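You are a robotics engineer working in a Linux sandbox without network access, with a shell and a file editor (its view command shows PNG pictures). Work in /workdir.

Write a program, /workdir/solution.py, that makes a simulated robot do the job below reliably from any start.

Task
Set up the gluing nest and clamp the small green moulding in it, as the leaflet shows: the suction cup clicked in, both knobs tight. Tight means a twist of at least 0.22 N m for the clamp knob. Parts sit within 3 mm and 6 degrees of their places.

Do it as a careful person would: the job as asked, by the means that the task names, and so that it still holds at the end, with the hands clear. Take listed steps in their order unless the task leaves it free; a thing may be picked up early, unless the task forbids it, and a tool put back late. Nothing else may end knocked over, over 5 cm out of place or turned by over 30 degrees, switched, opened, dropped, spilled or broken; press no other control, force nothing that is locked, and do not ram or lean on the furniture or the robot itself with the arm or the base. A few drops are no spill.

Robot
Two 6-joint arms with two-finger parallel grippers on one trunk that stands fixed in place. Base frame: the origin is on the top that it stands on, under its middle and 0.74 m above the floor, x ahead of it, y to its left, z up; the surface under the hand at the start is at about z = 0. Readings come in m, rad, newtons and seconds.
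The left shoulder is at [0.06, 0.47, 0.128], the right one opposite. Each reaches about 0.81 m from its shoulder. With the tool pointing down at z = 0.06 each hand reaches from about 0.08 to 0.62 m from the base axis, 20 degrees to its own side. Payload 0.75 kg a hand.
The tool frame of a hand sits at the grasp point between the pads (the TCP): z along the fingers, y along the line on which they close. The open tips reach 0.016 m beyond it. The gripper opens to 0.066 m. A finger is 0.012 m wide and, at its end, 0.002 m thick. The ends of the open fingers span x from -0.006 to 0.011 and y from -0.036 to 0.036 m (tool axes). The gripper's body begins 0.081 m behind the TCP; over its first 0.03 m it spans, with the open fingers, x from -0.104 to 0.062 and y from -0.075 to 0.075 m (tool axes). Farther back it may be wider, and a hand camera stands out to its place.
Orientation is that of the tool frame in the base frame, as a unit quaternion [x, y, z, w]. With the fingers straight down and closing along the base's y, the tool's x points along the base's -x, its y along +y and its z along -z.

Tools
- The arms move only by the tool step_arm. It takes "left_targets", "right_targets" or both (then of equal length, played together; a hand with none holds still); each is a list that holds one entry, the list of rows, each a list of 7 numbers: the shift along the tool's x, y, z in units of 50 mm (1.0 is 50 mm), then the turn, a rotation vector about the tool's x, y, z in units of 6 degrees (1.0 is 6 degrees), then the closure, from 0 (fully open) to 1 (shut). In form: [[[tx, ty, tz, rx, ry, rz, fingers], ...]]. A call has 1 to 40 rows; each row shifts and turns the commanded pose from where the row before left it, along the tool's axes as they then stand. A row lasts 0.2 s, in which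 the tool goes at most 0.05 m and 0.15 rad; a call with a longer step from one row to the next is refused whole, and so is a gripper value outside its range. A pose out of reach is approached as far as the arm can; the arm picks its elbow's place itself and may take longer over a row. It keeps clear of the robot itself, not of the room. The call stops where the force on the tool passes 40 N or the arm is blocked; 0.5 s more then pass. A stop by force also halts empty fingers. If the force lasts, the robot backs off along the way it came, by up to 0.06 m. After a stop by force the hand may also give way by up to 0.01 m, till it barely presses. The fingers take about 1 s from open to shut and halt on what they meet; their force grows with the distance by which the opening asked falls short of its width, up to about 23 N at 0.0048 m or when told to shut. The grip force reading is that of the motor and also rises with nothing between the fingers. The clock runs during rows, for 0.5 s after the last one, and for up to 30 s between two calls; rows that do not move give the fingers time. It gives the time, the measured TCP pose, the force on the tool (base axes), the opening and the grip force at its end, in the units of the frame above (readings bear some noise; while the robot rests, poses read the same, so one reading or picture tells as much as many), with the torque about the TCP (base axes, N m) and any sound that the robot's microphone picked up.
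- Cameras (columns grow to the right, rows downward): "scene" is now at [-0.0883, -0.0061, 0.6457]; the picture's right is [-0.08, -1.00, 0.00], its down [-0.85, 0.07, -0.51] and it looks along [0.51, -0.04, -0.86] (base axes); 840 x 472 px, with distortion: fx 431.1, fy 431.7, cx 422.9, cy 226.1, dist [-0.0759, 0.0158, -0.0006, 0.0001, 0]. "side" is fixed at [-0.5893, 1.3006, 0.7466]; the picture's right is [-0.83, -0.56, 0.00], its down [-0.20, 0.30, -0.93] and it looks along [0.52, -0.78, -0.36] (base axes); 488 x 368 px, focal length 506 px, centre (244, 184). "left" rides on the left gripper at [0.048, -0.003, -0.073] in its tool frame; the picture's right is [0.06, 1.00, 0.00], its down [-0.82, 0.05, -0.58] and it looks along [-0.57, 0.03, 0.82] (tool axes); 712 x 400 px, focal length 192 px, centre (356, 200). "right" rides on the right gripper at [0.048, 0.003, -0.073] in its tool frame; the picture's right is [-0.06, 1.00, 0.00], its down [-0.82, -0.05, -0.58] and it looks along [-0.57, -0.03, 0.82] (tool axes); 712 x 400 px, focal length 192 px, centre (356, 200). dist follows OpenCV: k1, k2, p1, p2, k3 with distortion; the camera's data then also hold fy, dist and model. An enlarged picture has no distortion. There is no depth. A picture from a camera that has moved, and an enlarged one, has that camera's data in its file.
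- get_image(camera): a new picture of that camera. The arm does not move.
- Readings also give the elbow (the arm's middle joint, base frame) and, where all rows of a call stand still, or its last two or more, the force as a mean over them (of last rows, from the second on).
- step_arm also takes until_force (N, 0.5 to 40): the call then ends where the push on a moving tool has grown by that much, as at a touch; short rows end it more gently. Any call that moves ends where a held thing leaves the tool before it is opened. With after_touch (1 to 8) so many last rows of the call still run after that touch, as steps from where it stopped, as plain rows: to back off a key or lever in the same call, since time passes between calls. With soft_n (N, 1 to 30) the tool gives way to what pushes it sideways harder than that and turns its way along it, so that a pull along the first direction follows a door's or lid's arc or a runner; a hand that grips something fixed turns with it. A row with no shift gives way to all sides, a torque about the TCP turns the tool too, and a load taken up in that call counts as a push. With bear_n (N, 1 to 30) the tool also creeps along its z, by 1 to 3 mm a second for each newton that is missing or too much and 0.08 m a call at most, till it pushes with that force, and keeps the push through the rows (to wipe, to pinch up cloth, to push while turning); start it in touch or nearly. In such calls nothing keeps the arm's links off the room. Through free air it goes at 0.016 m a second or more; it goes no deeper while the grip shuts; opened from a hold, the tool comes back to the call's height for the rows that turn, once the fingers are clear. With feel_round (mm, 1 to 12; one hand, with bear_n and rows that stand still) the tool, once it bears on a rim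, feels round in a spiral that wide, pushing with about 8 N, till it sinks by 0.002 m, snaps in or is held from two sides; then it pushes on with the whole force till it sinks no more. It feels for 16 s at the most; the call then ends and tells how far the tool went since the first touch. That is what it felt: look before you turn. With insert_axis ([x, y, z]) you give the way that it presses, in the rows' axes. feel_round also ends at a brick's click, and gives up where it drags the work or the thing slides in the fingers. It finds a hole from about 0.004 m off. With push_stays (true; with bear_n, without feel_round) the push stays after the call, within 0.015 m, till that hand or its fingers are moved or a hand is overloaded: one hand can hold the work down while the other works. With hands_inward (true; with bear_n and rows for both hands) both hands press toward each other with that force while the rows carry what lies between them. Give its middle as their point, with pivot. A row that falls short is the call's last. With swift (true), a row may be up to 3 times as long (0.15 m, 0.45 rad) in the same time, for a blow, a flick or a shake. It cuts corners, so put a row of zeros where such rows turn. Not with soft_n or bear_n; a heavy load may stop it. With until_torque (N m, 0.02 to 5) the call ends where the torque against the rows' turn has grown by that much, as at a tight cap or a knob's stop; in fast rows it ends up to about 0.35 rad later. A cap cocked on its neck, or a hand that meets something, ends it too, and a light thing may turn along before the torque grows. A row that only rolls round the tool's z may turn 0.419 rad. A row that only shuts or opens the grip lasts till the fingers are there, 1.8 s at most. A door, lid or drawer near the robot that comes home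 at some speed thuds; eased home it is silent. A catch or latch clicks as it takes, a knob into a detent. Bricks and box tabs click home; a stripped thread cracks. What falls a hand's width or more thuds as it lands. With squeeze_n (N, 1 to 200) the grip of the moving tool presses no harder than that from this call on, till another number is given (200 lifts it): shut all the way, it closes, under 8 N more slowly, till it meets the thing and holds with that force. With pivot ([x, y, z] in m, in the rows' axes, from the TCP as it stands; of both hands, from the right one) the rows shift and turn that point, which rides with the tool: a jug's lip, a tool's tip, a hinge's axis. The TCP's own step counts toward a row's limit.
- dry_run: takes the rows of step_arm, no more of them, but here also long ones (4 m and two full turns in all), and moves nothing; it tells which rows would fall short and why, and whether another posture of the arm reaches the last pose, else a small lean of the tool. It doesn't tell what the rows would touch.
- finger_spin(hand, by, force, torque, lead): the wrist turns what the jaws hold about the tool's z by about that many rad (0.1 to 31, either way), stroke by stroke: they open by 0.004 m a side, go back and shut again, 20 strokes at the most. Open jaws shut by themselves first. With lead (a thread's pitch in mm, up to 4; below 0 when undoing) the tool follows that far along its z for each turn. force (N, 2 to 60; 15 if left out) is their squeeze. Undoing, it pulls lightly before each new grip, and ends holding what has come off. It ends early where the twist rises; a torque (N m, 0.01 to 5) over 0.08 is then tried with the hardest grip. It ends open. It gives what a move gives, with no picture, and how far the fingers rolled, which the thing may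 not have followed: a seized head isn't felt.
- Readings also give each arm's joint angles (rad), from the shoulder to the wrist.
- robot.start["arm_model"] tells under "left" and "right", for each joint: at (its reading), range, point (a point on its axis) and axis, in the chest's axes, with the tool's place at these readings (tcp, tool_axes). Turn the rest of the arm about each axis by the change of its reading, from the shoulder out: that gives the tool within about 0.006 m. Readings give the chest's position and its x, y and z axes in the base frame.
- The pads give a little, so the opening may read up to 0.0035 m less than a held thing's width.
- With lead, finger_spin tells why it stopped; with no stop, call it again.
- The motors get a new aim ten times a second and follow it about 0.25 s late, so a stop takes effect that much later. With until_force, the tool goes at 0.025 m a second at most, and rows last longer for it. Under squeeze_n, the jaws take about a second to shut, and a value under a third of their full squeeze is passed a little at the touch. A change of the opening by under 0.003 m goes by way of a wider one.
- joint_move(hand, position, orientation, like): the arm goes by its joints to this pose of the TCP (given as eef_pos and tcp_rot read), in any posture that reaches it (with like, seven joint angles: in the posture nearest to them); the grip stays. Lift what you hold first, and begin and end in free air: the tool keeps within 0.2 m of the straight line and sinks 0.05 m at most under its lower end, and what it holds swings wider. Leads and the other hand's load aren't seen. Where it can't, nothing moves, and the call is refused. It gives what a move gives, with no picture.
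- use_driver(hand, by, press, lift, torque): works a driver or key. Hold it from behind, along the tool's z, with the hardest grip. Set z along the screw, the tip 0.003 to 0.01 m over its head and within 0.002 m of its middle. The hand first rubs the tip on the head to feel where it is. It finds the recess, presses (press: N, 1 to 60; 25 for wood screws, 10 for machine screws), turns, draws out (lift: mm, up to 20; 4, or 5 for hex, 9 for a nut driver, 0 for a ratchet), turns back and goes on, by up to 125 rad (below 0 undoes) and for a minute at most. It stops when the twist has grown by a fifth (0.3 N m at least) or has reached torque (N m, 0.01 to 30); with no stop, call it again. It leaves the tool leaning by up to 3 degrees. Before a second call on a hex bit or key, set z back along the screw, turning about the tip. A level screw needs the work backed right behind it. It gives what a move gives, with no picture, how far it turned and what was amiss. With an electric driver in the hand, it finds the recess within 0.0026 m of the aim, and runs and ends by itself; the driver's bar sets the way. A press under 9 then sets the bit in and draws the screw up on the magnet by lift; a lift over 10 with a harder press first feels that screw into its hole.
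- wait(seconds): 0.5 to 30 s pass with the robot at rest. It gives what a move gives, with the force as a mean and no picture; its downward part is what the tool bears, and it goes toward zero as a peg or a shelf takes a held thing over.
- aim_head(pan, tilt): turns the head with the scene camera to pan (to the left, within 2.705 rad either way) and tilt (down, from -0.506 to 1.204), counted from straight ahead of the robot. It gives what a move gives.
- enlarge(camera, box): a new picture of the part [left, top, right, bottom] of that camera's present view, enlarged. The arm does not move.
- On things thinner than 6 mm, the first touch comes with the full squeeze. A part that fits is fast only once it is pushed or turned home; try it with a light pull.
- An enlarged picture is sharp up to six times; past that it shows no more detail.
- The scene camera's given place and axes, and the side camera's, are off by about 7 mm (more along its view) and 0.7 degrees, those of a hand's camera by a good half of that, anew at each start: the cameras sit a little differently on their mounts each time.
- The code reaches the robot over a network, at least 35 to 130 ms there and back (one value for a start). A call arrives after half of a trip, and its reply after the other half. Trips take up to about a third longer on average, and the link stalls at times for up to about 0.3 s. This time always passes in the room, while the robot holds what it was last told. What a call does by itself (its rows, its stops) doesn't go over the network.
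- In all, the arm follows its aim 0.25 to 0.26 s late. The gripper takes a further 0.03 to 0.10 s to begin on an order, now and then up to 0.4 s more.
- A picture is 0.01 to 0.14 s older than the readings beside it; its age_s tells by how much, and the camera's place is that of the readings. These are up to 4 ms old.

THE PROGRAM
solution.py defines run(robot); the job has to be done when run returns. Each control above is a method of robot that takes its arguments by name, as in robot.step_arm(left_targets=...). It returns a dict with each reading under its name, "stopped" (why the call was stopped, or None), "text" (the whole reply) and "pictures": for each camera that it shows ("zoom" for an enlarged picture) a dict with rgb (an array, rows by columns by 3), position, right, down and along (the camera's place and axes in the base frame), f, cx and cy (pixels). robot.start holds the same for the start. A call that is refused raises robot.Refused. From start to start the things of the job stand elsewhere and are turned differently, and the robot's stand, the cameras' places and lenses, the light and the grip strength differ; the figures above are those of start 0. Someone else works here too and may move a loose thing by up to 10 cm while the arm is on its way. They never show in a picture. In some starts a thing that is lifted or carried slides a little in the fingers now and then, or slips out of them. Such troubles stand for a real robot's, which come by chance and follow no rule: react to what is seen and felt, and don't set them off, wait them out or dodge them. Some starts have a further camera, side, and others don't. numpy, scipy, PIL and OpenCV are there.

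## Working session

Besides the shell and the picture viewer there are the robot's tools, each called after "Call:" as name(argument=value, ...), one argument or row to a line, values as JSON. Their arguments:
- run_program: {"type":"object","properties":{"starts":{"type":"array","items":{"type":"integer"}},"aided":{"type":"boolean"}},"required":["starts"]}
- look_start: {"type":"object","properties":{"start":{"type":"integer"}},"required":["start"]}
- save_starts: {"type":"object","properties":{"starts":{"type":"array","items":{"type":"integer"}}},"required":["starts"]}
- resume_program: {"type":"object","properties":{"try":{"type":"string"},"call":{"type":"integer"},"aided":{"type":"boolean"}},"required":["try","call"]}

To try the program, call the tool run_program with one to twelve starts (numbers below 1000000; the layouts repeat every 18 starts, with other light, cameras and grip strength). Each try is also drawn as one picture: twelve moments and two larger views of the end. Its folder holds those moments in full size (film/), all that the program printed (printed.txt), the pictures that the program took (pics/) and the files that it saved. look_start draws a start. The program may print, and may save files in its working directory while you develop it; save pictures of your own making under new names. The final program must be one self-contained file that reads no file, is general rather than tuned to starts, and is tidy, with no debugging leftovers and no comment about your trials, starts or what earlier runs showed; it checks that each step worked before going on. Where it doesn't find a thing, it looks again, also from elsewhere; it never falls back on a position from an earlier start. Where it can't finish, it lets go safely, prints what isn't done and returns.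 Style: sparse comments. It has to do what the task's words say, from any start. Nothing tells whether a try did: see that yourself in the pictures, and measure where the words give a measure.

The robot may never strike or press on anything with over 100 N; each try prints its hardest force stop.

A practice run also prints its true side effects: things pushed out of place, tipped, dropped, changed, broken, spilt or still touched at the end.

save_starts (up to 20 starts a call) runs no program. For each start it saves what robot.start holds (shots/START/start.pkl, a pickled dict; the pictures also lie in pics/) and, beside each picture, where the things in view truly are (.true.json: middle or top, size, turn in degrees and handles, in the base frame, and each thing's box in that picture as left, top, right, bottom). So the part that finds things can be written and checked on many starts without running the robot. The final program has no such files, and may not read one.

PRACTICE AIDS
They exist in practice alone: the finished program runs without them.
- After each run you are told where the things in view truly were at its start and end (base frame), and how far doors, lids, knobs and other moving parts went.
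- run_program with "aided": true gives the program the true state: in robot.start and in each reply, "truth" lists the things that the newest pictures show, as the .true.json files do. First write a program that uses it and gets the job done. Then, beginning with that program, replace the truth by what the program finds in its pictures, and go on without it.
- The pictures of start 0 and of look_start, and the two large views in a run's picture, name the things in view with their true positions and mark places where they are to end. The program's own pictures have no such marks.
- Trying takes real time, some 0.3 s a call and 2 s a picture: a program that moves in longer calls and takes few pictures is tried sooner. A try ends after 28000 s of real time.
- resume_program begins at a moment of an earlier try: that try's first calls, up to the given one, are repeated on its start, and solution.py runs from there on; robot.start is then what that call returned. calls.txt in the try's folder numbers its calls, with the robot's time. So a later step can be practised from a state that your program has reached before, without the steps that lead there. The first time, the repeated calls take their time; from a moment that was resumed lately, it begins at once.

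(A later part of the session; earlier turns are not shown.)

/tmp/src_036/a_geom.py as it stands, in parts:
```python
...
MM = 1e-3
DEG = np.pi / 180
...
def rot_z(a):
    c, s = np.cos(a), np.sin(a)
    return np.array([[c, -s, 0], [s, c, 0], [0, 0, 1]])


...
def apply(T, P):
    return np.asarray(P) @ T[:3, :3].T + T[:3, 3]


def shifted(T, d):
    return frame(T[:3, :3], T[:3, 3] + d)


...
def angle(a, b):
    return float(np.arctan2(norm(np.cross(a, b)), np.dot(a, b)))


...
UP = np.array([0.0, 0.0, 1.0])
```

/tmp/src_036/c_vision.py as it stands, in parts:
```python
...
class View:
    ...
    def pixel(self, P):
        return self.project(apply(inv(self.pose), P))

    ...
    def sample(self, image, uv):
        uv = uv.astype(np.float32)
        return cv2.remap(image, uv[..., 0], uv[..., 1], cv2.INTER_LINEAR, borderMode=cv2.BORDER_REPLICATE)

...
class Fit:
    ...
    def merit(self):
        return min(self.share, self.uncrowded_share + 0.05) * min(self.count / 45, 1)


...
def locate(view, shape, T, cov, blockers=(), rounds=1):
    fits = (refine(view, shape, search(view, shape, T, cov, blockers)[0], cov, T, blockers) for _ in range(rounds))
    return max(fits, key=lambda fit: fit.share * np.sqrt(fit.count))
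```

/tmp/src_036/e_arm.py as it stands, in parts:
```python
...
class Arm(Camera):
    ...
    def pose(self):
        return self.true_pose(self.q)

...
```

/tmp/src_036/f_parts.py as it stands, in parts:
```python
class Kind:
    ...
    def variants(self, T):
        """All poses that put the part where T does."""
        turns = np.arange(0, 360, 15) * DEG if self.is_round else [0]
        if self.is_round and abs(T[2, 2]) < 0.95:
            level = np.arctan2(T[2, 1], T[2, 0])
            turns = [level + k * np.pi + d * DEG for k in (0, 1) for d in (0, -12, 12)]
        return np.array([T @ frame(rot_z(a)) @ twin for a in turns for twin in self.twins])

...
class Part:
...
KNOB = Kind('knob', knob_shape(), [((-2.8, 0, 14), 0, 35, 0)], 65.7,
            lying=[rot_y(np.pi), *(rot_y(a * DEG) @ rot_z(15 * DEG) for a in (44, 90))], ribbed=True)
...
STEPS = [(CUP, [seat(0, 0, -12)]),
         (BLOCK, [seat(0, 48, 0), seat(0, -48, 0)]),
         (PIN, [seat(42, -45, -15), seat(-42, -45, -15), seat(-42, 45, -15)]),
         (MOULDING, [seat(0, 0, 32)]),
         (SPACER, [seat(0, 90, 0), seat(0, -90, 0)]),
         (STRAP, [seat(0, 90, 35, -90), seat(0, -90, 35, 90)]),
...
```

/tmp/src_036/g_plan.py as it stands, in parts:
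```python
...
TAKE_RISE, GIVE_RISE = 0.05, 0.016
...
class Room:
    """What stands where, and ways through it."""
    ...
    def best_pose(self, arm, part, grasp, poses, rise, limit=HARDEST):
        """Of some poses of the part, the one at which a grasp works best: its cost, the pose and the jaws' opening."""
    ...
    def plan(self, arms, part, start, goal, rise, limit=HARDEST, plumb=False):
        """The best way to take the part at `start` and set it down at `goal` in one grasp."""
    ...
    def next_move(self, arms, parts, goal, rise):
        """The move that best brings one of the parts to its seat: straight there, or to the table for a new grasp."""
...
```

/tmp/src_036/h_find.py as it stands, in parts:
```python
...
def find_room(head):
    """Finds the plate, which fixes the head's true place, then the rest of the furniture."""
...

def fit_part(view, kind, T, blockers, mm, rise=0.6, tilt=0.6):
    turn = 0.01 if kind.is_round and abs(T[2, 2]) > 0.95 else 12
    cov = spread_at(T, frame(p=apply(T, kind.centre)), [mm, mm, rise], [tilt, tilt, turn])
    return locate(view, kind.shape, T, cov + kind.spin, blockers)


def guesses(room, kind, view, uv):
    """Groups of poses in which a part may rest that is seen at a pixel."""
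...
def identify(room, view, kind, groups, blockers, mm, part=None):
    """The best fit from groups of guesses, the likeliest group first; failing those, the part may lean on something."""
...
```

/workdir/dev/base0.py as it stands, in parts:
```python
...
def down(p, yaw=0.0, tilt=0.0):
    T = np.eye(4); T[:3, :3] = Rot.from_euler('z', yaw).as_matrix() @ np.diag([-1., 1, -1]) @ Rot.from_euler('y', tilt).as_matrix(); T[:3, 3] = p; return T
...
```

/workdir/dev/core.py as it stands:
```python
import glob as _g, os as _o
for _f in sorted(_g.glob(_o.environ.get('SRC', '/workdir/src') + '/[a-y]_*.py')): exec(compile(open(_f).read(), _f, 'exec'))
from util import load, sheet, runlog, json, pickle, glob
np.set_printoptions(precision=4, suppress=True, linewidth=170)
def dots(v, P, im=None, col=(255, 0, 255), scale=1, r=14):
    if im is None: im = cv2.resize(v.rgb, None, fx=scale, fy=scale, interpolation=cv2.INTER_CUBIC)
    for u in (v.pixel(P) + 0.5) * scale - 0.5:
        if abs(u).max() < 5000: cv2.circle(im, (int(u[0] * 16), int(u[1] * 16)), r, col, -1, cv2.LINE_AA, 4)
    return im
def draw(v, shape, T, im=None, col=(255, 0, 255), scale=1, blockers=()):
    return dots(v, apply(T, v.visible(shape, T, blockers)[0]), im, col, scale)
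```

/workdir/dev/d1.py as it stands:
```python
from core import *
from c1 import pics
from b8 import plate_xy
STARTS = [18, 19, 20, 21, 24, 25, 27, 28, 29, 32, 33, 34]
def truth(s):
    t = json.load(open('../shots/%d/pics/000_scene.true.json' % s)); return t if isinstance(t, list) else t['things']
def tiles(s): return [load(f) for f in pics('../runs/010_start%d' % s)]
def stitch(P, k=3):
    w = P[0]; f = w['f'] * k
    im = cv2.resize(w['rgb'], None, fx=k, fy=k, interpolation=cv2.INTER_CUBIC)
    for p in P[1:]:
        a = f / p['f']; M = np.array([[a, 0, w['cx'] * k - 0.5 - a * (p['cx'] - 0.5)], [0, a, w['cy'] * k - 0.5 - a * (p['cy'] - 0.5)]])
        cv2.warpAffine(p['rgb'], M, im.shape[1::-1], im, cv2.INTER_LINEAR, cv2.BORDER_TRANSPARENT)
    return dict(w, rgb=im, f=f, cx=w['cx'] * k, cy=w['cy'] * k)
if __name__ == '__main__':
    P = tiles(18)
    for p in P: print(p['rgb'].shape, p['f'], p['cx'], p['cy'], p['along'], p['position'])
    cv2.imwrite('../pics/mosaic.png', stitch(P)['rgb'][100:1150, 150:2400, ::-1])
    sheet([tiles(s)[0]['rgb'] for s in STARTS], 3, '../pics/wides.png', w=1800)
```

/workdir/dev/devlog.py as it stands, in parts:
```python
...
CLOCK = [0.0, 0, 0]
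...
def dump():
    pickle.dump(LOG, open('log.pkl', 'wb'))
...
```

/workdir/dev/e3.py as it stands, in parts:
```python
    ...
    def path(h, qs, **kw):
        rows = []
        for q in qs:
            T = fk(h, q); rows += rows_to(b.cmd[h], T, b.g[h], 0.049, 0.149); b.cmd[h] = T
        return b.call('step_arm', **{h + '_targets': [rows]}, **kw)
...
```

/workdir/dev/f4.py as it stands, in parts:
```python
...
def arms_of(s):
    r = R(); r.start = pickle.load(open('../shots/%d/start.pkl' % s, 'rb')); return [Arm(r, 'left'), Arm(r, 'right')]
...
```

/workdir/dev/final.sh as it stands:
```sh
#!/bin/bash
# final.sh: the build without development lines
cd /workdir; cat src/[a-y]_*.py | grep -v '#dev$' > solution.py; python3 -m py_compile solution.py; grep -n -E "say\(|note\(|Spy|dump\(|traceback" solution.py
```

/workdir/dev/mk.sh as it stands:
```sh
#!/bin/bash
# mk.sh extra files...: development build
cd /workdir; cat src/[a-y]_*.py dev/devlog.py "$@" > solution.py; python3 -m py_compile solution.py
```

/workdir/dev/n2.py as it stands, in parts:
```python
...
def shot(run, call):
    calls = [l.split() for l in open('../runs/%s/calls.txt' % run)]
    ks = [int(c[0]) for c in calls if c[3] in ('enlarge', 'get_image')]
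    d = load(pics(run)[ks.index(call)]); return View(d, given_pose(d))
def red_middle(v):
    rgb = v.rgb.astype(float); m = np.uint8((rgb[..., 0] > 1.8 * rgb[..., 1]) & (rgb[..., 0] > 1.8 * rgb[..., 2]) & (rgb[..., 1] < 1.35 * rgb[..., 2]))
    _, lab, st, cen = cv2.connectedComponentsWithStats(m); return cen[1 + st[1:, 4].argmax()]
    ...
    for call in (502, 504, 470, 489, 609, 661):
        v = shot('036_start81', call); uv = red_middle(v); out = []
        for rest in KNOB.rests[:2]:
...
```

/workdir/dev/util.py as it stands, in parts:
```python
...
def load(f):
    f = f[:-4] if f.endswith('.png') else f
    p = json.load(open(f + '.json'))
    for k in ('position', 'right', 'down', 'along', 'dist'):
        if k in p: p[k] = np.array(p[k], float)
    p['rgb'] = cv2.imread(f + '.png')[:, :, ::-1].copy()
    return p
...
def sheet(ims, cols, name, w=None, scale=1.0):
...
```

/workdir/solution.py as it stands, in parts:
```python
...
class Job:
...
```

```bash
cd /workdir; cat src/c_vision.py; grep -n "def knob_shape" -A14 src/d_models.py; cat src/b_shape.py; cat dev/j1.py | head -40
```

```text
def given_pose(picture):
    axes = np.array([picture['right'], picture['down'], picture['along']], float).T
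    return frame(Rotation.from_matrix(axes).as_matrix(), picture['position'])


class View:
    """A picture without distortion, with the pose of its camera."""

    def __init__(self, picture, pose):
        self.pose, self.rgb = pose, np.asarray(picture['rgb'])
        self.f, self.centre = picture['f'], np.array([picture['cx'], picture['cy']]) - 0.5
        self.size = np.array(self.rgb.shape[1::-1])
        self.tones = cv2.GaussianBlur(np.sqrt(self.rgb.astype(np.float32) / 255), (0, 0), 0.7)
        self.levels = None

    def blot(self, mask, shape, T, margin):
        """Clears the pixels that a shape covers."""
        for solid in shape.skin:
            Q = apply(inv(self.pose) @ T, solid)
            Q = Q[Q[:, 2] > 0.01]
            if len(Q):
                outline = cv2.convexHull(np.rint(self.project(Q)).astype(np.int32))
                cv2.fillPoly(mask, [outline], 0)
                cv2.polylines(mask, [outline], True, 0, int(2 * margin * self.f / Q[:, 2].mean()) + 1)

    def project(self, Q):
        return self.f * Q[..., :2] / np.maximum(Q[..., 2:], 1e-3) + self.centre

    def pixel(self, P):
        return self.project(apply(inv(self.pose), P))

    def ground(self, uv, z):
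        ray = np.c_[(np.reshape(uv, (-1, 2)) - self.centre) / self.f, np.ones(np.size(uv) // 2)] @ self.pose[:3, :3].T
        return self.pose[:3, 3] + ray * (z - self.pose[2, 3]) / np.minimum(ray[:, 2:], -1e-3)

    def within(self, uv, border=3):
        return ((uv > border) & (uv < self.size - 1 - border)).all(-1)

    def sample(self, image, uv):
        uv = uv.astype(np.float32)
        return cv2.remap(image, uv[..., 0], uv[..., 1], cv2.INTER_LINEAR, borderMode=cv2.BORDER_REPLICATE)

    def nearest_edges(self, uv, normals, reach):
        """Offset and strength of the best edge along each normal."""
        k = int(np.ceil(2 * reach.max())) + 3
        d = np.arange(-k, k + 1) * 0.5
        along = normals[:, ::-1] * [1, -1]
        line = uv[:, None] + d[None, :, None] * normals[:, None]
        tones = sum(self.sample(self.tones, line + o * along[:, None]) for o in (-1.5, 0, 1.5))
        g = norm(tones[:, 2:] - tones[:, :-2], axis=2) / 3
        d, a, b, c, r = d[2:-2], g[:, :-2], g[:, 1:-1], g[:, 2:], reach[:, None]
        value = np.where((b >= a) & (b > c) & (np.abs(d) <= r) & (b > 0.012), np.sqrt(b) * np.exp(-(d / r) ** 2), 0)
        i, j = np.arange(len(uv)), value.argmax(1)
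        a, b, c, found = a[i, j], b[i, j], c[i, j], value[i, j] > 0
        offset = d[j] + 0.25 * (a - c) / np.minimum(a - 2 * b + c, -1e-9)
        return np.where(found, offset, 0), np.where(found, b, 0)

    def edge_level(self, level):
        """Edge strength in eight directions, at a scale of 2 ** level."""
        if self.levels is None:
            gx, gy = (cv2.Sobel(self.tones, cv2.CV_32F, a, 1 - a, scale=0.125) for a in (1, 0))
            a, b = (cv2.GaussianBlur(t.sum(2), (0, 0), 0.8) for t in (gx * gx - gy * gy, 2 * gx * gy))
            power = np.hypot(a, b) + 1e-12
            m = np.maximum(np.sqrt(power) - 2 * np.sqrt(np.median(power[::3, ::3])), 0)
            turns = np.arange(8, dtype=np.float32) * np.float32(np.pi / 4)
            maps = [m / (m + 0.02) * np.maximum((a * np.cos(t) + b * np.sin(t)) / power, 0) ** 2 for t in turns]
            self.levels = []
            for _ in range(6):
                S = np.array([cv2.GaussianBlur(e, (0, 0), 0.8) for e in maps])
                self.levels.append(S - 0.6 * S.mean(0))
                maps = [cv2.dilate(e, np.ones((3, 3)))[::2, ::2] for e in maps]
        return self.levels[level]

    def visible(self, shape, T, blockers=()):
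        """Seen edge points of a shape at the pose T: points, pixels, normals, pixel Jacobians, depths."""
        C = inv(self.pose) @ T
        eye = inv(C)[:3, 3]
        P, tangents = shape.edges(eye)
        Q = apply(C, P)
        seen = np.flatnonzero((Q[:, 2] > 0.02) & self.within(self.project(Q)))
        seen = seen[~shape.hides(P[seen], eye)]
        for other, pose in blockers:
            rel = inv(pose) @ T
            seen = seen[~other.hides(apply(rel, P[seen]), apply(rel, eye), getattr(other, 'halo', -0.15 * MM))]
        P, Q = P[seen], Q[seen]
        uv = self.project(Q)
        t = self.project(Q + 1e-4 * tangents[seen] @ C[:3, :3].T) - uv
        t /= norm(t, axis=1)[:, None] + 1e-12
        D = np.zeros((len(P), 2, 3))
        D[:, 0, 0] = D[:, 1, 1] = 1
        D[:, :, 2] = -Q[:, :2] / Q[:, 2:]
        D = (D * (self.f / Q[:, 2])[:, None, None]) @ C[:3, :3]
        return P, uv, t[:, ::-1] * [1, -1], np.concatenate([D, np.cross(P[:, None], D)], 2), Q[:, 2]


class Camera:
    def __init__(self, robot, name):
        self.robot, self.name = robot, name

    def blockers(self):
        return []

    def look(self, centre=None, radius=None):
        """A picture of the whole view, or of what lies within `radius` of a point."""
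        data, pose = self.robot.start['pictures'][self.name], self.viewpoint
        size = np.array(data['rgb'].shape[1::-1])
        middle = half = size / 2
        if centre is not None:
            Q = apply(inv(pose), centre)
            Q[2] = max(Q[2], 0.04)
            xy = Q[:2] / Q[2]
            k1, k2 = (0, 0) if data.get('dist') is None else data['dist'][:2]
            uv = data['f'] * xy * (1 + k1 * (xy @ xy) + k2 * (xy @ xy) ** 2) + [data['cx'], data['cy']]
            half = size * np.clip(data['f'] * radius * norm(Q) / Q[2] ** 2 / size[1], 1 / 12, 1 / 2)
            middle = np.clip(uv, half, size - half)
        box = [int(round(c)) for c in (*(middle - half), *(middle + half))]
        return View(self.robot.enlarge(camera=self.name, box=box)['pictures']['zoom'], pose)


class Head(Camera):
    def __init__(self, robot):
        super().__init__(robot, 'scene')
        self.viewpoint = given_pose(robot.start['pictures']['scene'])

    def aim(self, pan, tilt):
        self.robot.aim_head(pan=pan, tilt=tilt)
        self.viewpoint = given_pose(self.robot.get_image(camera='scene')['pictures']['scene'])


SURE, LIKELY = 0.72, 0.5


class Fit:
    """A fitted pose, what the pictures alone tell of it, and the share and count of edge points found."""

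    def __init__(self, pose, info, found, crowding):
        self.pose, self.info, self.share, self.count = pose, info, found.mean(), found.sum()
        self.uncrowded_share = np.average(found, weights=1 / crowding)

    def merit(self):
        return min(self.share, self.uncrowded_share + 0.05) * min(self.count / 45, 1)


def crowding(uv, normals, per_mm):
    """How many edge points fall together on a short piece of one line in the picture."""
    d = uv[:, None] - uv
    return ((norm(d, axis=2) < 2 * per_mm) & (np.abs((d * normals[:, None]).sum(2)) < max(1.5, 0.6 * per_mm))).sum(1)


def search(view, shape, T, cov, blockers=(), tries=4000):
    """Coarse-to-fine random search for the pose near T that lays the most edges on the picture's."""
    P, _, normals, J, _ = view.visible(shape, T, blockers)
    if len(P) < 12:
        return T, 0.0
    some = RNG.permutation(len(P))[:160]
    P, normals, J = P[some].astype(np.float32), normals[some], J[some]
    bins = np.round(np.arctan2(normals[:, 1], normals[:, 0]) / (np.pi / 8)).astype(int) % 8
    W, A = np.linalg.inv(cov), np.einsum('nia,nib->ab', J, J) / len(P)
    C = inv(view.pose) @ T
    top = next((k for k in range(1, 5) if np.linalg.det(cov @ (W + A / 4.0 ** k)) < (tries / 4) ** 2), 5)
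    X = RNG.standard_normal((tries, 6)) @ np.linalg.cholesky(cov).T * 1.2
    X[0] = 0
    for level in np.repeat(np.arange(top, -1, -1), 2):
        S = view.edge_level(level)
        R = (C[:3, :3] @ Rotation.from_rotvec(X[:, 3:]).as_matrix()).astype(np.float32)
        Q = P @ R.transpose(0, 2, 1) + apply(C, X[:, :3]).astype(np.float32)[:, None]
        q = np.rint(view.project(Q) / 2.0 ** level).astype(int)
        u, v = np.clip(q[..., 0], 0, S.shape[2] - 1), np.clip(q[..., 1], 0, S.shape[1] - 1)
        score = (S[bins, v, u] * ((u == q[..., 0]) & (v == q[..., 1]))).mean(1) - 0.002 * ((X @ W) * X).sum(1)
        X = X[np.argsort(-score)[:40]]
        step = np.linalg.cholesky(np.linalg.inv(W + A / (0.55 * 2.0 ** level) ** 2))
        X = np.vstack([X, np.repeat(X, 20, 0) + RNG.standard_normal((20 * len(X), 6)) @ step.T])
    return T @ twist(X[0]), score.max()


def refine(view, shape, T, cov, prior, blockers=()):
    W = np.linalg.inv(cov)
    for reach in (1.2, 0.8, 0.6, 0.5, 0.5):
        P, uv, normals, J, depth = view.visible(shape, T, blockers)
        if len(P) < 8:
            return Fit(T, np.zeros((6, 6)), np.zeros(1), np.ones(1))
        per_mm = view.f / depth * MM
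        r = reach * np.maximum(per_mm, 2.5)
        offset, strength = view.nearest_edges(uv, normals, np.maximum(r, 1.3))
        J = np.einsum('ni,nia->na', normals, J)
        w = np.minimum(strength / 0.05, 1) / (1 + (offset / (0.4 * r)) ** 2) / (0.36 + (0.15 * per_mm) ** 2)
        H = J.T @ (J * w[:, None])
        T = T @ twist(np.linalg.solve(H + W, J.T @ (w * offset) - W @ untwist(inv(prior) @ T)))
    found = (strength > 0.018) & (np.abs(offset) < np.maximum(0.8, 0.3 * per_mm))
    return Fit(T, H, found, crowding(uv, normals, per_mm.mean()))


def locate(view, shape, T, cov, blockers=(), rounds=1):
    fits = (refine(view, shape, search(view, shape, T, cov, blockers)[0], cov, T, blockers) for _ in range(rounds))
    return max(fits, key=lambda fit: fit.share * np.sqrt(fit.count))
79:def knob_shape():
80-    s = Shape().lathe(0, 0, [(9, 0), (9, 9), (15.6, 9), (15.6, 23.5)]).circle(0, 0, 23.5, 4.3).circle(0, 0, 23.5, 15.4, 30)
81-    a = np.arange(49) * np.pi / 24
82-    star = np.c_[np.cos(a), np.sin(a)] * (16.9 + 1.1 * np.cos(12 * a))[:, None]
83-    for p, q in zip(star, star[1:]):
84-        s.line((*p, 22.9), (*q, 22.9), 1).line((*p, 9), (*q, 9), 1)
85-    for p in star[:48:4]:
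86-        s.line((*p, 10), (*p, 22), 4)
87-        s.skin.append(np.array([(*p, 9), (*p, 16), (*p, 22.9)]) * MM)
88-    return s.flank(0, 0, (9, 1), (9, 8), 4).circle(0, 0, 0, 9).circle(0, 0, 0, 4.3).finish()
89-
90-
91-def stand_shape(depth, width, height, screw):
92-    poly = [(-depth, -width), (depth, -width), (depth, width), (-depth, width)]
93-    s = Shape().prism(poly, 0, height, 20).outline(poly, height, 3, 4).outline(poly, 0, 3, 8)


class Shape:
    """Edges and solids of a thing. Sizes are given in mm, with z as its main axis."""

    def __init__(self):
        self.curves, self.flanks, self.rounds, self.hulls, self.bores, self.skin = [], [], [], [], [], []

    def circle(self, x, y, z, r, n=24):
        a = np.linspace(0, 2 * np.pi, n, endpoint=False) + 0.1 * r
        c, s, o = np.cos(a), np.sin(a), np.zeros(n)
        self.curves.append((np.c_[x + r * c, y + r * s, o + z] * MM, np.c_[-s, c, o]))
        return self

    def line(self, a, b, n):
        a, b = np.array(a, float), np.array(b, float)
        u = (np.arange(n)[:, None] + 0.5) / n
        self.curves.append(((a + u * (b - a)) * MM, np.tile((b - a) / norm(b - a), (n, 1))))
        return self

    def outline(self, poly, z, corner, gap):
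        poly = np.array(poly, float)
        for a, b in zip(poly, np.roll(poly, -1, 0)):
            d = (b - a) / norm(b - a) * corner
            self.line((*(a + d), z), (*(b - d), z), max(3, int(norm(b - a) / gap)))
        return self

    def flank(self, x, y, a, b, n):
        """The outline of a cone between the (radius, height) pairs a and b."""
        u = (np.arange(n) + 0.5) / n
        (r0, z0), (r1, z1) = a, b
        sizes = np.c_[np.tile([x, y], (n, 1)), r0 + u * (r1 - r0), z0 + u * (z1 - z0)] * MM
        self.flanks.append(np.c_[sizes, np.full(n, (r1 - r0) / (z1 - z0))])
        return self

    def lathe(self, x, y, profile, gap=6.0):
        for (r0, z0), (r1, z1) in zip(profile, profile[1:]):
            if z1 > z0:
                self.rounds.append(np.array([x, y, r0, z0, r1, z1]) * MM)
                rings = []
                for u in np.linspace(0, 1, int((z1 - z0) / gap) + 2):
                    r = r0 + u * (r1 - r0)
                    a = np.linspace(0, 2 * np.pi, max(4, int(r * 7 / gap)), endpoint=False)
                    rings.append(np.c_[x + r * np.cos(a), y + r * np.sin(a), a * 0 + z0 + u * (z1 - z0)] * MM)
                self.skin.append(np.vstack(rings))
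        return self

    def loft(self, low, high, gap=7.0):
        """The convex solid between two polygons in space."""
        low, high = np.array(low, float) * MM, np.array(high, float) * MM
        middle = np.r_[low, high].mean(0)
        faces = [low[:3], high[:3]] + [(a, b, c) for a, b, c in zip(low, np.roll(low, -1, 0), high)]
        normals = np.array([np.cross(b - a, c - a) for a, b, c in faces])
        points = np.array([f[0] for f in faces])
        normals *= (np.sign(((points - middle) * normals).sum(1)) / norm(normals, axis=1))[:, None]
        self.hulls.append((normals, (normals * points).sum(1)))
        rings = np.linspace(low, high, int(norm(high - low, axis=1).max() / (gap * MM)) + 2)
        self.skin.append(np.vstack([np.linspace(a, b, int(norm(b - a) / (gap * MM)) + 1, endpoint=False)
                                    for ring in rings for a, b in zip(ring, np.roll(ring, -1, 0))]))
        return self

    def prism(self, poly, z0, z1, gap=7.0):
        return self.loft([(*p, z0) for p in poly], [(*p, z1) for p in poly], gap)

    def box(self, x0, x1, y0, y1, z0, z1, gap=7.0):
        return self.prism([(x0, y0), (x1, y0), (x1, y1), (x0, y1)], z0, z1, gap)

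    def hole(self, x, y, z0, z1, r, mouth, depth=1.25):
        """A through hole with chamfered mouths."""
        for z, d in ((z0, depth), (z1, -depth)):
            self.circle(x, y, z, mouth, 20).circle(x, y, z + d, r, 16)
        profile = [(mouth, z0 - 1), (mouth, z0), (r, z0 + depth), (r, z1 - depth), (mouth, z1), (mouth, z1 + 1)]
        self.bores.append((x * MM, y * MM, np.array(profile) * MM))
        return self

    def finish(self):
        self.points = np.vstack(self.skin)
        self.rounds = np.reshape(self.rounds, (-1, 6))
        self.middle = (self.points.min(0) + self.points.max(0)) / 2
        self.radius = norm(self.points - self.middle, axis=1).max()
        self.low, self.high = self.points.min(0) - MM, self.points.max(0) + MM
        return self

    def distance(self, P):
        """A lower bound of the distance from the solids, below zero inside. Holes count as filled."""
        d = np.full(len(P), 1.0)
        if len(self.rounds):
            x, y, r0, z0, r1, z1 = self.rounds.T[:, :, None]
            r = r0 + np.clip((P[:, 2] - z0) / (z1 - z0), 0, 1) * (r1 - r0)
            d = np.maximum(np.hypot(P[:, 0] - x, P[:, 1] - y) - r, np.maximum(z0 - P[:, 2], P[:, 2] - z1)).min(0)
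        for normals, offsets in self.hulls:
            d = np.minimum(d, (normals @ P.T - offsets[:, None]).max(0))
        return d

    def hides(self, P, eye, grow=-0.15 * MM):
        """Which of the points P this shape hides from the eye."""
        ray = eye - P
        length = norm(ray, axis=1)
        ray /= length[:, None]
        with np.errstate(divide='ignore', invalid='ignore'):
            a, b = (self.low - grow - P) / ray, (self.high + grow - P) / ray
        enter, leave = np.maximum(np.fmin(a, b).max(1), 0.5 * MM), np.minimum(np.fmax(a, b).min(1), length)
        crossing = np.flatnonzero(leave > enter)
        hidden = np.zeros(len(P), bool)
        if len(crossing):
            t = enter[crossing, None] + (leave - enter)[crossing, None] * np.linspace(0, 1, 36) ** 1.5
            Q = (P[crossing, None] + t[..., None] * ray[crossing, None]).reshape(-1, 3)
            inside = np.flatnonzero(self.distance(Q) < grow)
            for x, y, profile in self.bores:
                z = Q[inside, 2]
                r = np.interp(z, profile[:, 1], profile[:, 0], 0, 0)
                inside = inside[np.hypot(Q[inside, 0] - x, Q[inside, 1] - y) > r - grow]
            hidden[crossing[inside // t.shape[1]]] = True
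        return hidden

    def edges(self, eye):
        """Points and tangents of the edges that may be seen from the eye."""
        P, T = [np.vstack(a) for a in zip(*self.curves)]
        if self.flanks:
            x, y, r, z, k = np.vstack(self.flanks).T
            c = (r - k * (z - eye[2])) / np.maximum(np.hypot(eye[0] - x, eye[1] - y), 1e-6)
            seen = np.abs(c) < 0.97
            for side in (1, -1):
                a = np.arctan2(eye[1] - y, eye[0] - x) + side * np.arccos(np.clip(c, -1, 1))
                P = np.vstack([P, np.c_[x + r * np.cos(a), y + r * np.sin(a), z][seen]])
                T = np.vstack([T, np.c_[k * np.cos(a), k * np.sin(a), np.ones(len(a))][seen]])
        return P, T
from i4 import *
def state(run, p):
    V = pickle.load(open('../runs/%s/views.pkl' % run, 'rb'))[p]
    arms = arms_of(int(run.split('start')[1]))
    for a, d in zip(arms, V['arms']): a.__dict__.update(d)
    st, leaf, table, parts = V['room']; room = Room(st[0], st[1], st[2], leaf, table)
    for n, T, seated in parts: room.parts.append(Part(KINDS[n], T)); room.parts[-1].seat = 1 if seated else None
    eye = {a.name: a for a in arms}.get(V['cam'])
    return room, arms, eye, view_of(run, p, V['pose']), V
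if __name__ == '__main__':
    ims = []
    for p in (37, 150, 205):
        room, arms, eye, v, V = state('023_start18', p)
        chart = Chart(v, cells_in(room.table))
        mask = np.ones(v.size[::-1], np.uint8)
        for shape, T in room.furniture + eye.blockers(): v.blot(mask, shape, T, 4 * MM)
        im = v.rgb.copy(); im[mask == 0] = im[mask == 0] * [1, 0.6, 0.6]
        ims.append(dots(v, room.table, im, r=60))
        ground = cells_in(room.table) & chart.seen & chart.free_of(room.furniture + eye.blockers(), 4 * MM)
        im = v.sample(v.rgb, chart.uv); im[~ground] //= 2; im[chart.tinted(PIN) & ground] = 255, 0, 255
        ims.append(cv2.resize(im[250:400, 400:667][::-1, ::-1], (712, 400), interpolation=cv2.INTER_NEAREST))
        i, j = ((v.ground(v.pixel(np.array([[0.61, 0.268, 0.02]])), 0) - CELLS[0, 0])[0, :2] / CELL).astype(int)
        print(p, v.pose[:3, 3], chart.red[i-3:i+4, j], chart.light[i-3:i+4, j], chart.blue[i-3:i+4, j], room.table)
    sheet(ims, 2, '/tmp/s.png', w=1400)
```

```bash
cd /workdir/dev; cat > n3.py <<'EOF'
from n2 import *
ims = []
for call in (502, 504, 512, 528, 530, 555, 470, 489, 609, 661):
    try:
        v = shot('036_start81', call); uv = red_middle(v)
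    except Exception as e:
        print(call, e); continue
    rgb = v.rgb.astype(float); m = np.uint8((rgb[..., 0] > 1.8 * rgb[..., 1]) & (rgb[..., 0] > 1.8 * rgb[..., 2]) & (rgb[..., 1] < 1.35 * rgb[..., 2]))
    _, lab, st, cen = cv2.connectedComponentsWithStats(m); x, y, w, h, _ = st[1 + st[1:, 4].argmax()]
    r = int(max(w, h) * 0.65); c = (x + w // 2, y + h // 2)
    im = cv2.resize(v.rgb[max(c[1] - r, 0):c[1] + r, max(c[0] - r, 0):c[0] + r], (280, 280)).copy()
    cv2.putText(im, str(call), (4, 18), 0, 0.6, (255, 255, 0), 2); ims.append(im)
sheet(ims, 5, '/tmp/s.png', w=1400)
EOF
OMP_NUM_THREADS=1 python3 n3.py; sed -n 495,505p ../runs/036_start81/calls.txt | cut -c1-200; cat f1.py | head -30
```

```text
495 938.7 s step_arm
496 940.3 s step_arm
497 941.9 s step_arm
498 942.7 s step_arm
499 943.5 s joint_move
500 948.9 s step_arm
501 949.0 s enlarge
502 949.2 s enlarge
503 955.1 s step_arm
504 955.1 s enlarge
505 957.5 s step_arm
from d1 import *
import sys, time
VERB = [True]
def say(*a):
    if VERB[0]: print(' '.join(np.array2string(np.asarray(x), precision=1, suppress_small=True) if isinstance(x, np.ndarray) else '%.2f' % x if isinstance(x, float) else str(x) for x in a))
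import core; core.say = say; core.note = lambda *a, **k: None
class FakeHead:
    def __init__(s, start):
        P = tiles(start); s.wide = P[0]; s.mosaic = stitch(P); s.viewpoint = given_pose(P[0]); s.n = 0
    def blockers(s): return []
    def look(s, centre=None, radius=None):
        s.n += 1
        if centre is None: return View(s.wide, s.viewpoint)
        m = s.mosaic; Q = apply(inv(s.viewpoint), centre); uv = m['f'] * Q[:2] / Q[2] + [m['cx'], m['cy']]
        half = max(m['f'] * radius * norm(Q) / Q[2] ** 2, 118) * np.array([1.77, 1]); a = np.maximum(uv - half, 0).astype(int); b = (uv + half).astype(int)
        return View(dict(rgb=m['rgb'][a[1]:b[1], a[0]:b[0]], f=m['f'], cx=m['cx'] - a[0], cy=m['cy'] - a[1]), s.viewpoint)
def compare(room, s):
    px, py = plate_xy(s); fix = frame(p=[px, py, PLATE_TOP]) @ inv(room.plate); out = []
    left = list(room.parts)
    for t in truth(s):
        kind = next((k for k, _ in STEPS if k.name in t['name']), None)
        if kind is None: continue
        c = [(norm(apply(fix @ p.pose, kind.shape.middle) - t['centre']), i) for i, p in enumerate(left) if p.kind is kind]
        if c and min(c)[0] < 0.02:
            p = left.pop(min(c)[1]); tilt = np.degrees(np.arccos(np.clip(p.pose[2, 2], -1, 1)))
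            if kind.twins[1:]: tilt = min(tilt, 180 - tilt)
            if min(c)[0] > 0.005 or abs(tilt - t['tilt']) > 8: out.append('%s off %.0f mm tilt %.0f/%d' % (kind.name, min(c)[0] * 1e3, tilt, t['tilt']))
        else: out.append('MISSED %s %s' % (kind.name, t['centre']))
    out += ['FALSE %s %s' % (p.kind.name, p.centre) for p in left]
    return out
```

View /tmp/s.png

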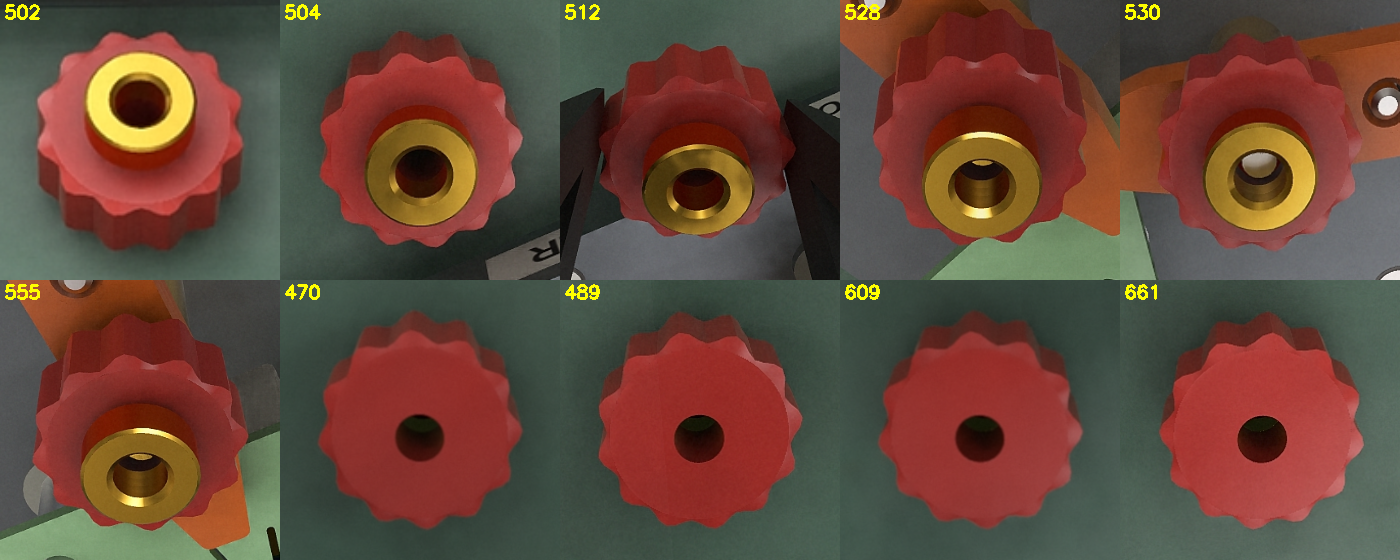

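```bash
cd /workdir; python3 - <<'EOF'
import re
p='src/h_find.py'; s=open(p).read()
old='''    return locate(view, kind.shape, T, cov + kind.spin, blockers)


def guesses('''
new='''    fit = locate(view, kind.shape, T, cov + kind.spin, blockers)
    if kind is KNOB and shows_hub(view, fit.pose):
        fit.share = 0.0
    return fit


def guesses('''
assert old in s; s=s.replace(old,new)
old='''def fit_part(view'''
new='''def shows_hub(view, T):
    """Whether brass is seen where a knob at T has its red top. By its edges, a knob looks alike upside down."""
    top = apply(T, [rot_z(a)[:, 0] * r * MM + UP * KNOB.height for a in np.arange(0, 360, 20) * DEG for r in (6, 8, 10, 12)])
    red, green, blue = np.log(view.sample(view.rgb, view.pixel(top)[None])[0] + 6.0).T
    brass = (red - green < 0.5) & (green - blue > 0.5)
    return angle(T[:3, 2], view.pose[:3, 3] - T[:3, 3]) < 70 * DEG and brass.mean() > 0.08


def fit_part(view'''
assert old in s; s=s.replace(old,new,1)
open(p,'w').write(s)
EOF
grep -n "def angle" -A3 src/a_geom.py; cat dev/d1.py | head -20; ls dev/core.py; grep -n core dev/*.sh dev/d1.py | head
sed -n 1,30p runs/036_start81/calls.txt; cat dev/devlog.py
```

```text
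86:def angle(a, b):
87-    return float(np.arctan2(norm(np.cross(a, b)), np.dot(a, b)))
88-
89-
from core import *
from c1 import pics
from b8 import plate_xy
STARTS = [18, 19, 20, 21, 24, 25, 27, 28, 29, 32, 33, 34]
def truth(s):
    t = json.load(open('../shots/%d/pics/000_scene.true.json' % s)); return t if isinstance(t, list) else t['things']
def tiles(s): return [load(f) for f in pics('../runs/010_start%d' % s)]
def stitch(P, k=3):
    w = P[0]; f = w['f'] * k
    im = cv2.resize(w['rgb'], None, fx=k, fy=k, interpolation=cv2.INTER_CUBIC)
    for p in P[1:]:
        a = f / p['f']; M = np.array([[a, 0, w['cx'] * k - 0.5 - a * (p['cx'] - 0.5)], [0, a, w['cy'] * k - 0.5 - a * (p['cy'] - 0.5)]])
        cv2.warpAffine(p['rgb'], M, im.shape[1::-1], im, cv2.INTER_LINEAR, cv2.BORDER_TRANSPARENT)
    return dict(w, rgb=im, f=f, cx=w['cx'] * k, cy=w['cy'] * k)
if __name__ == '__main__':
    P = tiles(18)
    for p in P: print(p['rgb'].shape, p['f'], p['cx'], p['cy'], p['along'], p['position'])
    cv2.imwrite('../pics/mosaic.png', stitch(P)['rgb'][100:1150, 150:2400, ::-1])
    sheet([tiles(s)[0]['rgb'] for s in STARTS], 3, '../pics/wides.png', w=1800)
dev/core.py
dev/d1.py:1:from core import *
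1 1.8 s joint_move
2 4.3 s joint_move
3 5.5 s aim_head
4 5.5 s get_image
5 5.6 s enlarge
6 5.8 s enlarge
7 6.6 s enlarge
8 6.9 s enlarge
9 7.2 s enlarge
10 7.5 s enlarge
11 7.6 s enlarge
12 9.4 s enlarge
13 9.8 s enlarge
14 10.2 s enlarge
15 11.7 s enlarge
16 13.4 s enlarge
17 13.6 s enlarge
18 13.9 s enlarge
19 14.2 s enlarge
20 15.9 s enlarge
21 17.3 s enlarge
22 19.8 s enlarge
23 22.3 s enlarge
24 24.8 s enlarge
25 27.2 s enlarge
26 29.7 s enlarge
27 32.4 s enlarge
28 34.9 s enlarge
29 37.4 s enlarge
30 38.0 s enlarge

import pickle, time, traceback
LOG = []
CLOCK = [0.0, 0, 0]
def note(tag, *a, **k):
    LOG.append(dict(tag=tag, a=a, t=CLOCK[0], call=CLOCK[1], pic=CLOCK[2], **{n: (v.copy() if isinstance(v, np.ndarray) else v) for n, v in k.items()}))
def say(*a):
    s = '%6.1f c%d p%d ' % tuple(CLOCK) + ' '.join(np.array2string(np.asarray(x), precision=2, suppress_small=True) if isinstance(x, (np.ndarray, tuple)) else '%.2f' % x if isinstance(x, float) else str(x) for x in a)
    with open('say.txt', 'a') as f: f.write(s + '\n')
def dump():
    pickle.dump(LOG, open('log.pkl', 'wb'))
class Spy:
    def __init__(s, robot):
        s._r = robot; s.start = robot.start; s.Refused = robot.Refused; s.truth = {}
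        if 'scene' not in s.start.get('pictures', {}):
            s.start = dict(s.start, pictures={c: robot.get_image(camera=c)['pictures'][c] for c in ('scene', 'left', 'right')})
    def __getattr__(s, name):
        def f(**kw):
            r = getattr(s._r, name)(**kw); CLOCK[1] += 1
            if 'clock' in r: CLOCK[0] = r['clock']
            if r.get('pictures'): CLOCK[2] += 1
            note('call', name, kw=kw, r={k: v for k, v in r.items() if k != 'pictures'})
            odd = [l for l in r.get('text', '').split('\n') if not l.startswith(('clock', 'left_', 'right_', 'chest', 'head pan', 'left joints', 'right joints', 'taken', 'stops so far')) and 'times; it has' not in l and 'hardest press' not in l]
            if odd: say('   TEXT', name, ' | '.join(odd)[:400])
            return r
        return f
```

```bash
cd /workdir/dev; diff <(cat /tmp/src_036/[a-y]_*.py) core.py | head -5; cat ../src/[a-y]_*.py > core.py; cat > n4.py <<'EOF'
from n2 import *
RUN = '036_start81'
class Replay:
    def __init__(s):
        s.k = 5; s.viewpoint = shot(RUN, 4).pose
    def look(s, centre=None, radius=None):
        v = shot(RUN, s.k); s.k += 1; v.pose = s.viewpoint; return v
    def blockers(s): return []
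head = Replay(); room = find_room(head)
pickle.dump(([T for _, T in room.stands], room.furniture[0][1], room.table, head.viewpoint), open('room81.pkl', 'wb'))
print(room.plate[:3, 3])
room.upset = True
for call in (502, 504, 555, 470, 489, 609, 661):
    v = shot(RUN, call)
    if call == 502: v.pose = head.viewpoint
    uv = red_middle(v); t0 = time.time()
    fit = identify(room, v, KNOB, guesses(room, KNOB, v, uv), [], 6)
    print(call, 'merit %.2f up %.2f' % (fit.merit(), fit.pose[2, 2]), apply(fit.pose, KNOB.centre) * 1e3, '%.1f s' % (time.time() - t0))
EOF
OMP_NUM_THREADS=1 python3 n4.py
```

```text
1,1928c1,11
< """Sets up the gluing nest and clamps the moulding in it, in the order of the leaflet."""
< import collections
< import heapq
< import itertoolsTraceback (most recent call last):
  File "/workdir/dev/n4.py", line 9, in <module>
    head = Replay(); room = find_room(head)
  File "/workdir/dev/n4.py", line 5, in __init__
    s.k = 5; s.viewpoint = shot(RUN, 4).pose
                           ~~~~^^^^^^^^
  File "/workdir/dev/n2.py", line 5, in shot
    d = load(pics(run)[ks.index(call)]); return View(d, given_pose(d))
        ^^^^
NameError: name 'load' is not defined. Did you mean: 'float'?
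```

```bash
cd /workdir/dev; cat util.py; cat show.py | head -12
```

```text
import numpy as np, cv2, json, glob, pickle, os
from scipy.spatial.transform import Rotation as Rot
np.set_printoptions(precision=4, suppress=True, linewidth=170)
def load(f):
    f = f[:-4] if f.endswith('.png') else f
    p = json.load(open(f + '.json'))
    for k in ('position', 'right', 'down', 'along', 'dist'):
        if k in p: p[k] = np.array(p[k], float)
    p['rgb'] = cv2.imread(f + '.png')[:, :, ::-1].copy()
    return p
def back(p, u, v, z):
    d = p['along'] + p['right'] * (u - p['cx']) / p['f'] + p['down'] * (v - p['cy']) / p['f']
    return p['position'] + d * (z - p['position'][2]) / d[2]
def sheet(ims, cols, name, w=None, scale=1.0):
    H = max(i.shape[0] for i in ims); W = max(i.shape[1] for i in ims)
    rows = (len(ims) + cols - 1) // cols
    m = np.zeros((rows * H, cols * W, 3), np.uint8)
    for k, i in enumerate(ims):
        if i.ndim == 2: i = np.dstack([i] * 3)
        m[k // cols * H:k // cols * H + i.shape[0], k % cols * W:k % cols * W + i.shape[1]] = i
    if w: scale = w / m.shape[1]
    if scale != 1: m = cv2.resize(m, None, fx=scale, fy=scale, interpolation=cv2.INTER_AREA)
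    cv2.imwrite(name, m[:, :, ::-1])
def runlog(run):
    L = pickle.load(open(run + '/log.pkl', 'rb'))
    fs = sorted((f for f in glob.glob(run + '/pics/*.png') if not os.path.basename(f).startswith('000_')), key=lambda f: int(os.path.basename(f).split('_')[0]))
    pe = [e for e in L if e['name'] in ('get_image', 'enlarge')]
    if len(fs) != len(pe): print('count mismatch', len(fs), len(pe))
    for e, f in zip(pe, fs): e['file'] = f
    return L
"""show.py run pic... : sheet of program pictures by their p-number; prints truth names matching -t"""
from util import *
import sys
def pics(run):
    fs = sorted((f for f in glob.glob('/workdir/runs/%s/pics/*.png' % run) if not os.path.basename(f).startswith('000_')), key=lambda f: int(os.path.basename(f).split('_')[0]))
    return fs
def truth_at(run, call, name):
    L = pickle.load(open('/workdir/runs/%s/log.pkl' % run, 'rb')); out = None
    for e in L:
        if e['tag'] == 'call' and e['call'] <= call and 'truth' in e['r']:
            t = [t for t in e['r']['truth'] if name in t['name']]
            if t: out = e['call'], t
```

```bash
cd /workdir/dev; cat > core.py <<'EOF'
from util import *
import glob as _g, os as _o
def say(*a): pass
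def note(*a, **k): pass
for _f in sorted(_g.glob(_o.environ.get('SRC', '/workdir/src') + '/[a-y]_*.py')):
    exec(compile(open(_f).read(), _f, 'exec'))
EOF
OMP_NUM_THREADS=1 python3 n4.py
```

```text
room plate 0.97 852 [338.5  40.5  21.6] [345.7  39.3  20. ]
room rack 0.80 216 [475.9 311.    0.9] [481. 307.   0.]
room washer holder 0.74 114 [ 481.5 -178.9   -1.1] [ 478.8 -177.9    0. ]
room leaflet 0.88 106 [524.2  39.2   1.5] [534.  42.   0.]
[0.3385 0.0405 0.02  ]
502 merit 0.74 up -1.00 [223.0888 -21.2286  13.0423] 1.7 s
504 merit 0.79 up -1.00 [230.3925 -12.8706   8.0751] 0.6 s
555 merit 0.41 up 0.03 [342.5689 101.0507  36.9017] 8.6 s
470 merit 0.79 up 1.00 [ 503.1816 -341.7969   10.4523] 0.2 s
489 merit 0.85 up 1.00 [166.6995 -19.0397   7.4297] 0.2 s
609 merit 0.79 up 1.00 [ 382.5017 -138.6519   10.9788] 0.2 s
661 merit 0.87 up 1.00 [164.8478 -10.8512   7.1715] 0.2 s
```

```bash
cd /workdir/dev; cat > n5.py <<'EOF'
from n2 import *
st, leaf, table, vp = pickle.load(open('room81.pkl', 'rb'))
for xy in ((0.223, -0.021), (0.2, 0.2), (0.45, -0.1)):
  for r in (1, 2):
    room = Room(*st, leaf, table); arms = arms_of(9 + 18) if os.path.exists('../shots/27') else arms_of(0)
    for kind, place in [(k, p) for k, ps in STEPS for p in ps][:13]:
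        room.parts.append(Part(kind, room.plate @ place)); room.parts[-1].seat = place
    part = Part(KNOB, shifted(KNOB.rests[r], [*xy, 0])); room.parts.append(part)
    place = STEPS[-1][1][0]; goal = room.plate @ place; rise = KNOB.entry - place[2, 3] + GIVE_RISE
    out = []
    for k in range(5):
        t0 = time.time(); plan = room.next_move(arms, [part], goal, rise)
        if plan is None: out.append('NONE %.0fs' % (time.time() - t0)); break
        T = plan.start @ plan.grasp.pose
        _, G, rel = room.best_pose(plan.arm, part, plan.grasp, KNOB.variants(plan.goal), rise if plan.goal is goal else GIVE_RISE); G = G @ plan.grasp.pose
        out.append('%s %.1f ->(%.0f,%.0f) up %.2f tilt %.0f/%.0f %.0fs' % (plan.arm.name[0], plan.cost, *plan.goal[:2, 3] * 1e3, plan.goal[2, 2], np.degrees(np.arccos(-T[2, 2].clip(-1, 1))), np.degrees(np.arccos(-G[2, 2].clip(-1, 1))), time.time() - t0))
        part.pose = plan.goal
        if plan.goal is goal: break
    print(xy, r, ' | '.join(out), flush=True)
EOF
OMP_NUM_THREADS=1 timeout 500 python3 n5.py
```

```text
(0.223, -0.021) 1 r 4.1 ->(390,-374) up 0.00 tilt 50/40 15s | r 1.4 ->(167,76) up 0.72 tilt 20/26 1s | l 1.9 ->(338,130) up 1.00 tilt 44/0 0s
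(0.223, -0.021) 2 l 1.3 ->(340,300) up 1.00 tilt 14/30 2s | l 0.0 ->(338,130) up 1.00 tilt 0/0 0s
(0.2, 0.2) 1 l 4.1 ->(150,86) up 0.00 tilt 40/50 14s | l 1.2 ->(340,292) up 0.72 tilt 20/26 2s | l 1.9 ->(338,130) up 1.00 tilt 44/0 0s
(0.2, 0.2) 2 l 2.6 ->(338,130) up 1.00 tilt 44/0 0s
(0.45, -0.1) 1 r 4.8 ->(166,-30) up 0.00 tilt 40/50 29s | l 1.1 ->(344,293) up 0.72 tilt 20/26 3s | l 1.9 ->(338,130) up 1.00 tilt 44/0 0s
(0.45, -0.1) 2 r 2.3 ->(160,-20) up 1.00 tilt 4/40 4s | l 0.0 ->(338,130) up 1.00 tilt 0/0 0s
```

```bash
cd /workdir/dev; python3 - <<'EOF'
import pickle, numpy as np
st, leaf, table, vp = pickle.load(open('room81.pkl', 'rb'))
A = lambda x: 'np.array(%r)' % np.asarray(x).tolist()
open('resume.py', 'w').write('''

_survey = Job.survey


def find_room(head):
    room = Room(%s)
    head.viewpoint = %s
    for kind, place in [(k, p) for k, ps in STEPS for p in ps][:13]:
        room.parts.append(Part(kind, room.plate @ place))
        room.parts[-1].seat, room.parts[-1].fast = place, True
    room.upset = True
    return room


_advance, _count = Job.advance, [0]


def _capped(self, kind, place):
    _count[0] += 1
    if _count[0] > 14 or CLOCK[1] > 700:
        raise RuntimeError('cap')
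    _advance(self, kind, place)


Job.advance = _capped
''' % (', '.join(map(A, [*st, leaf, table])), A(vp)))
EOF
cd ..; dev/mk.sh dev/resume.py
```

```text
(no output)
```

Call:
resume_program(
  try="036_start81",
  call=498,
)

```text
start 81: the program ran to its end; ended at 1393 s after 228 calls; force stops 0; side effects: none; picture: runs/037_start81/film.png
truly, at the start (base frame, m): nest pin middle [0.615, 0.306, 0.028], turned -50.0 degrees; nest pin middle [0.407, 0.231, 0.028], turned 152.0 degrees; nest pin middle [0.571, 0.415, 0.01], turned 93.0 degrees; small green moulding middle [0.274, 0.341, 0.011], turned 172.0 degrees; rest block middle [0.464, 0.021, 0.016], turned 32.0 degrees; brass spacer middle [0.284, -0.377, 0.018], turned 132.0 degrees; clamp strap middle [0.148, -0.053, 0.006], turned 60.0 degrees; clamp washer middle [0.478, -0.145, 0.027], turned -90.0 degrees; rest block middle [0.355, -0.364, 0.016], turned -118.0 degrees; brass spacer middle [0.286, -0.306, 0.018], turned -1.0 degrees; clamp strap middle [0.159, -0.272, 0.006], turned -5.0 degrees; clamp washer middle [0.478, -0.195, 0.027], turned -90.0 degrees; suction cup middle [0.112, 0.111, 0.022], turned -117.0 degrees; clamp knob middle [0.388, -0.134, 0.012], turned 94.0 degrees; clamp knob middle [0.509, -0.341, 0.012], turned -21.0 degrees; leaflet middle [0.618, 0.049, 0.133], turned -89.0 degrees
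truly, at the end (base frame, m): nest pin middle [0.296, 0.005, 0.033], turned 56.0 degrees; nest pin middle [0.38, 0.005, 0.033], turned 108.0 degrees; nest pin middle [0.296, 0.095, 0.033], turned 73.0 degrees; small green moulding middle [0.352, 0.051, 0.062], turned -90.0 degrees; rest block middle [0.338, 0.002, 0.036], turned 90.0 degrees; brass spacer middle [0.338, -0.04, 0.038], turned -137.0 degrees; clamp strap middle [0.338, 0.136, 0.061], turned 90.0 degrees; rest block middle [0.338, 0.098, 0.036], turned 90.0 degrees; brass spacer middle [0.339, 0.14, 0.038], turned -7.0 degrees; clamp strap middle [0.338, -0.036, 0.061], turned -90.0 degrees; clamp washer middle [0.338, -0.04, 0.07], turned 15.0 degrees; suction cup middle [0.338, 0.05, 0.03], turned -27.0 degrees; clamp knob middle [0.338, 0.14, 0.084], turned -179.0 degrees; clamp knob middle [0.338, -0.04, 0.084], turned -87.0 degrees
All parts are fitted, the cup is clicked in, and the knobs took 0.38 and 0.38 N m.
```

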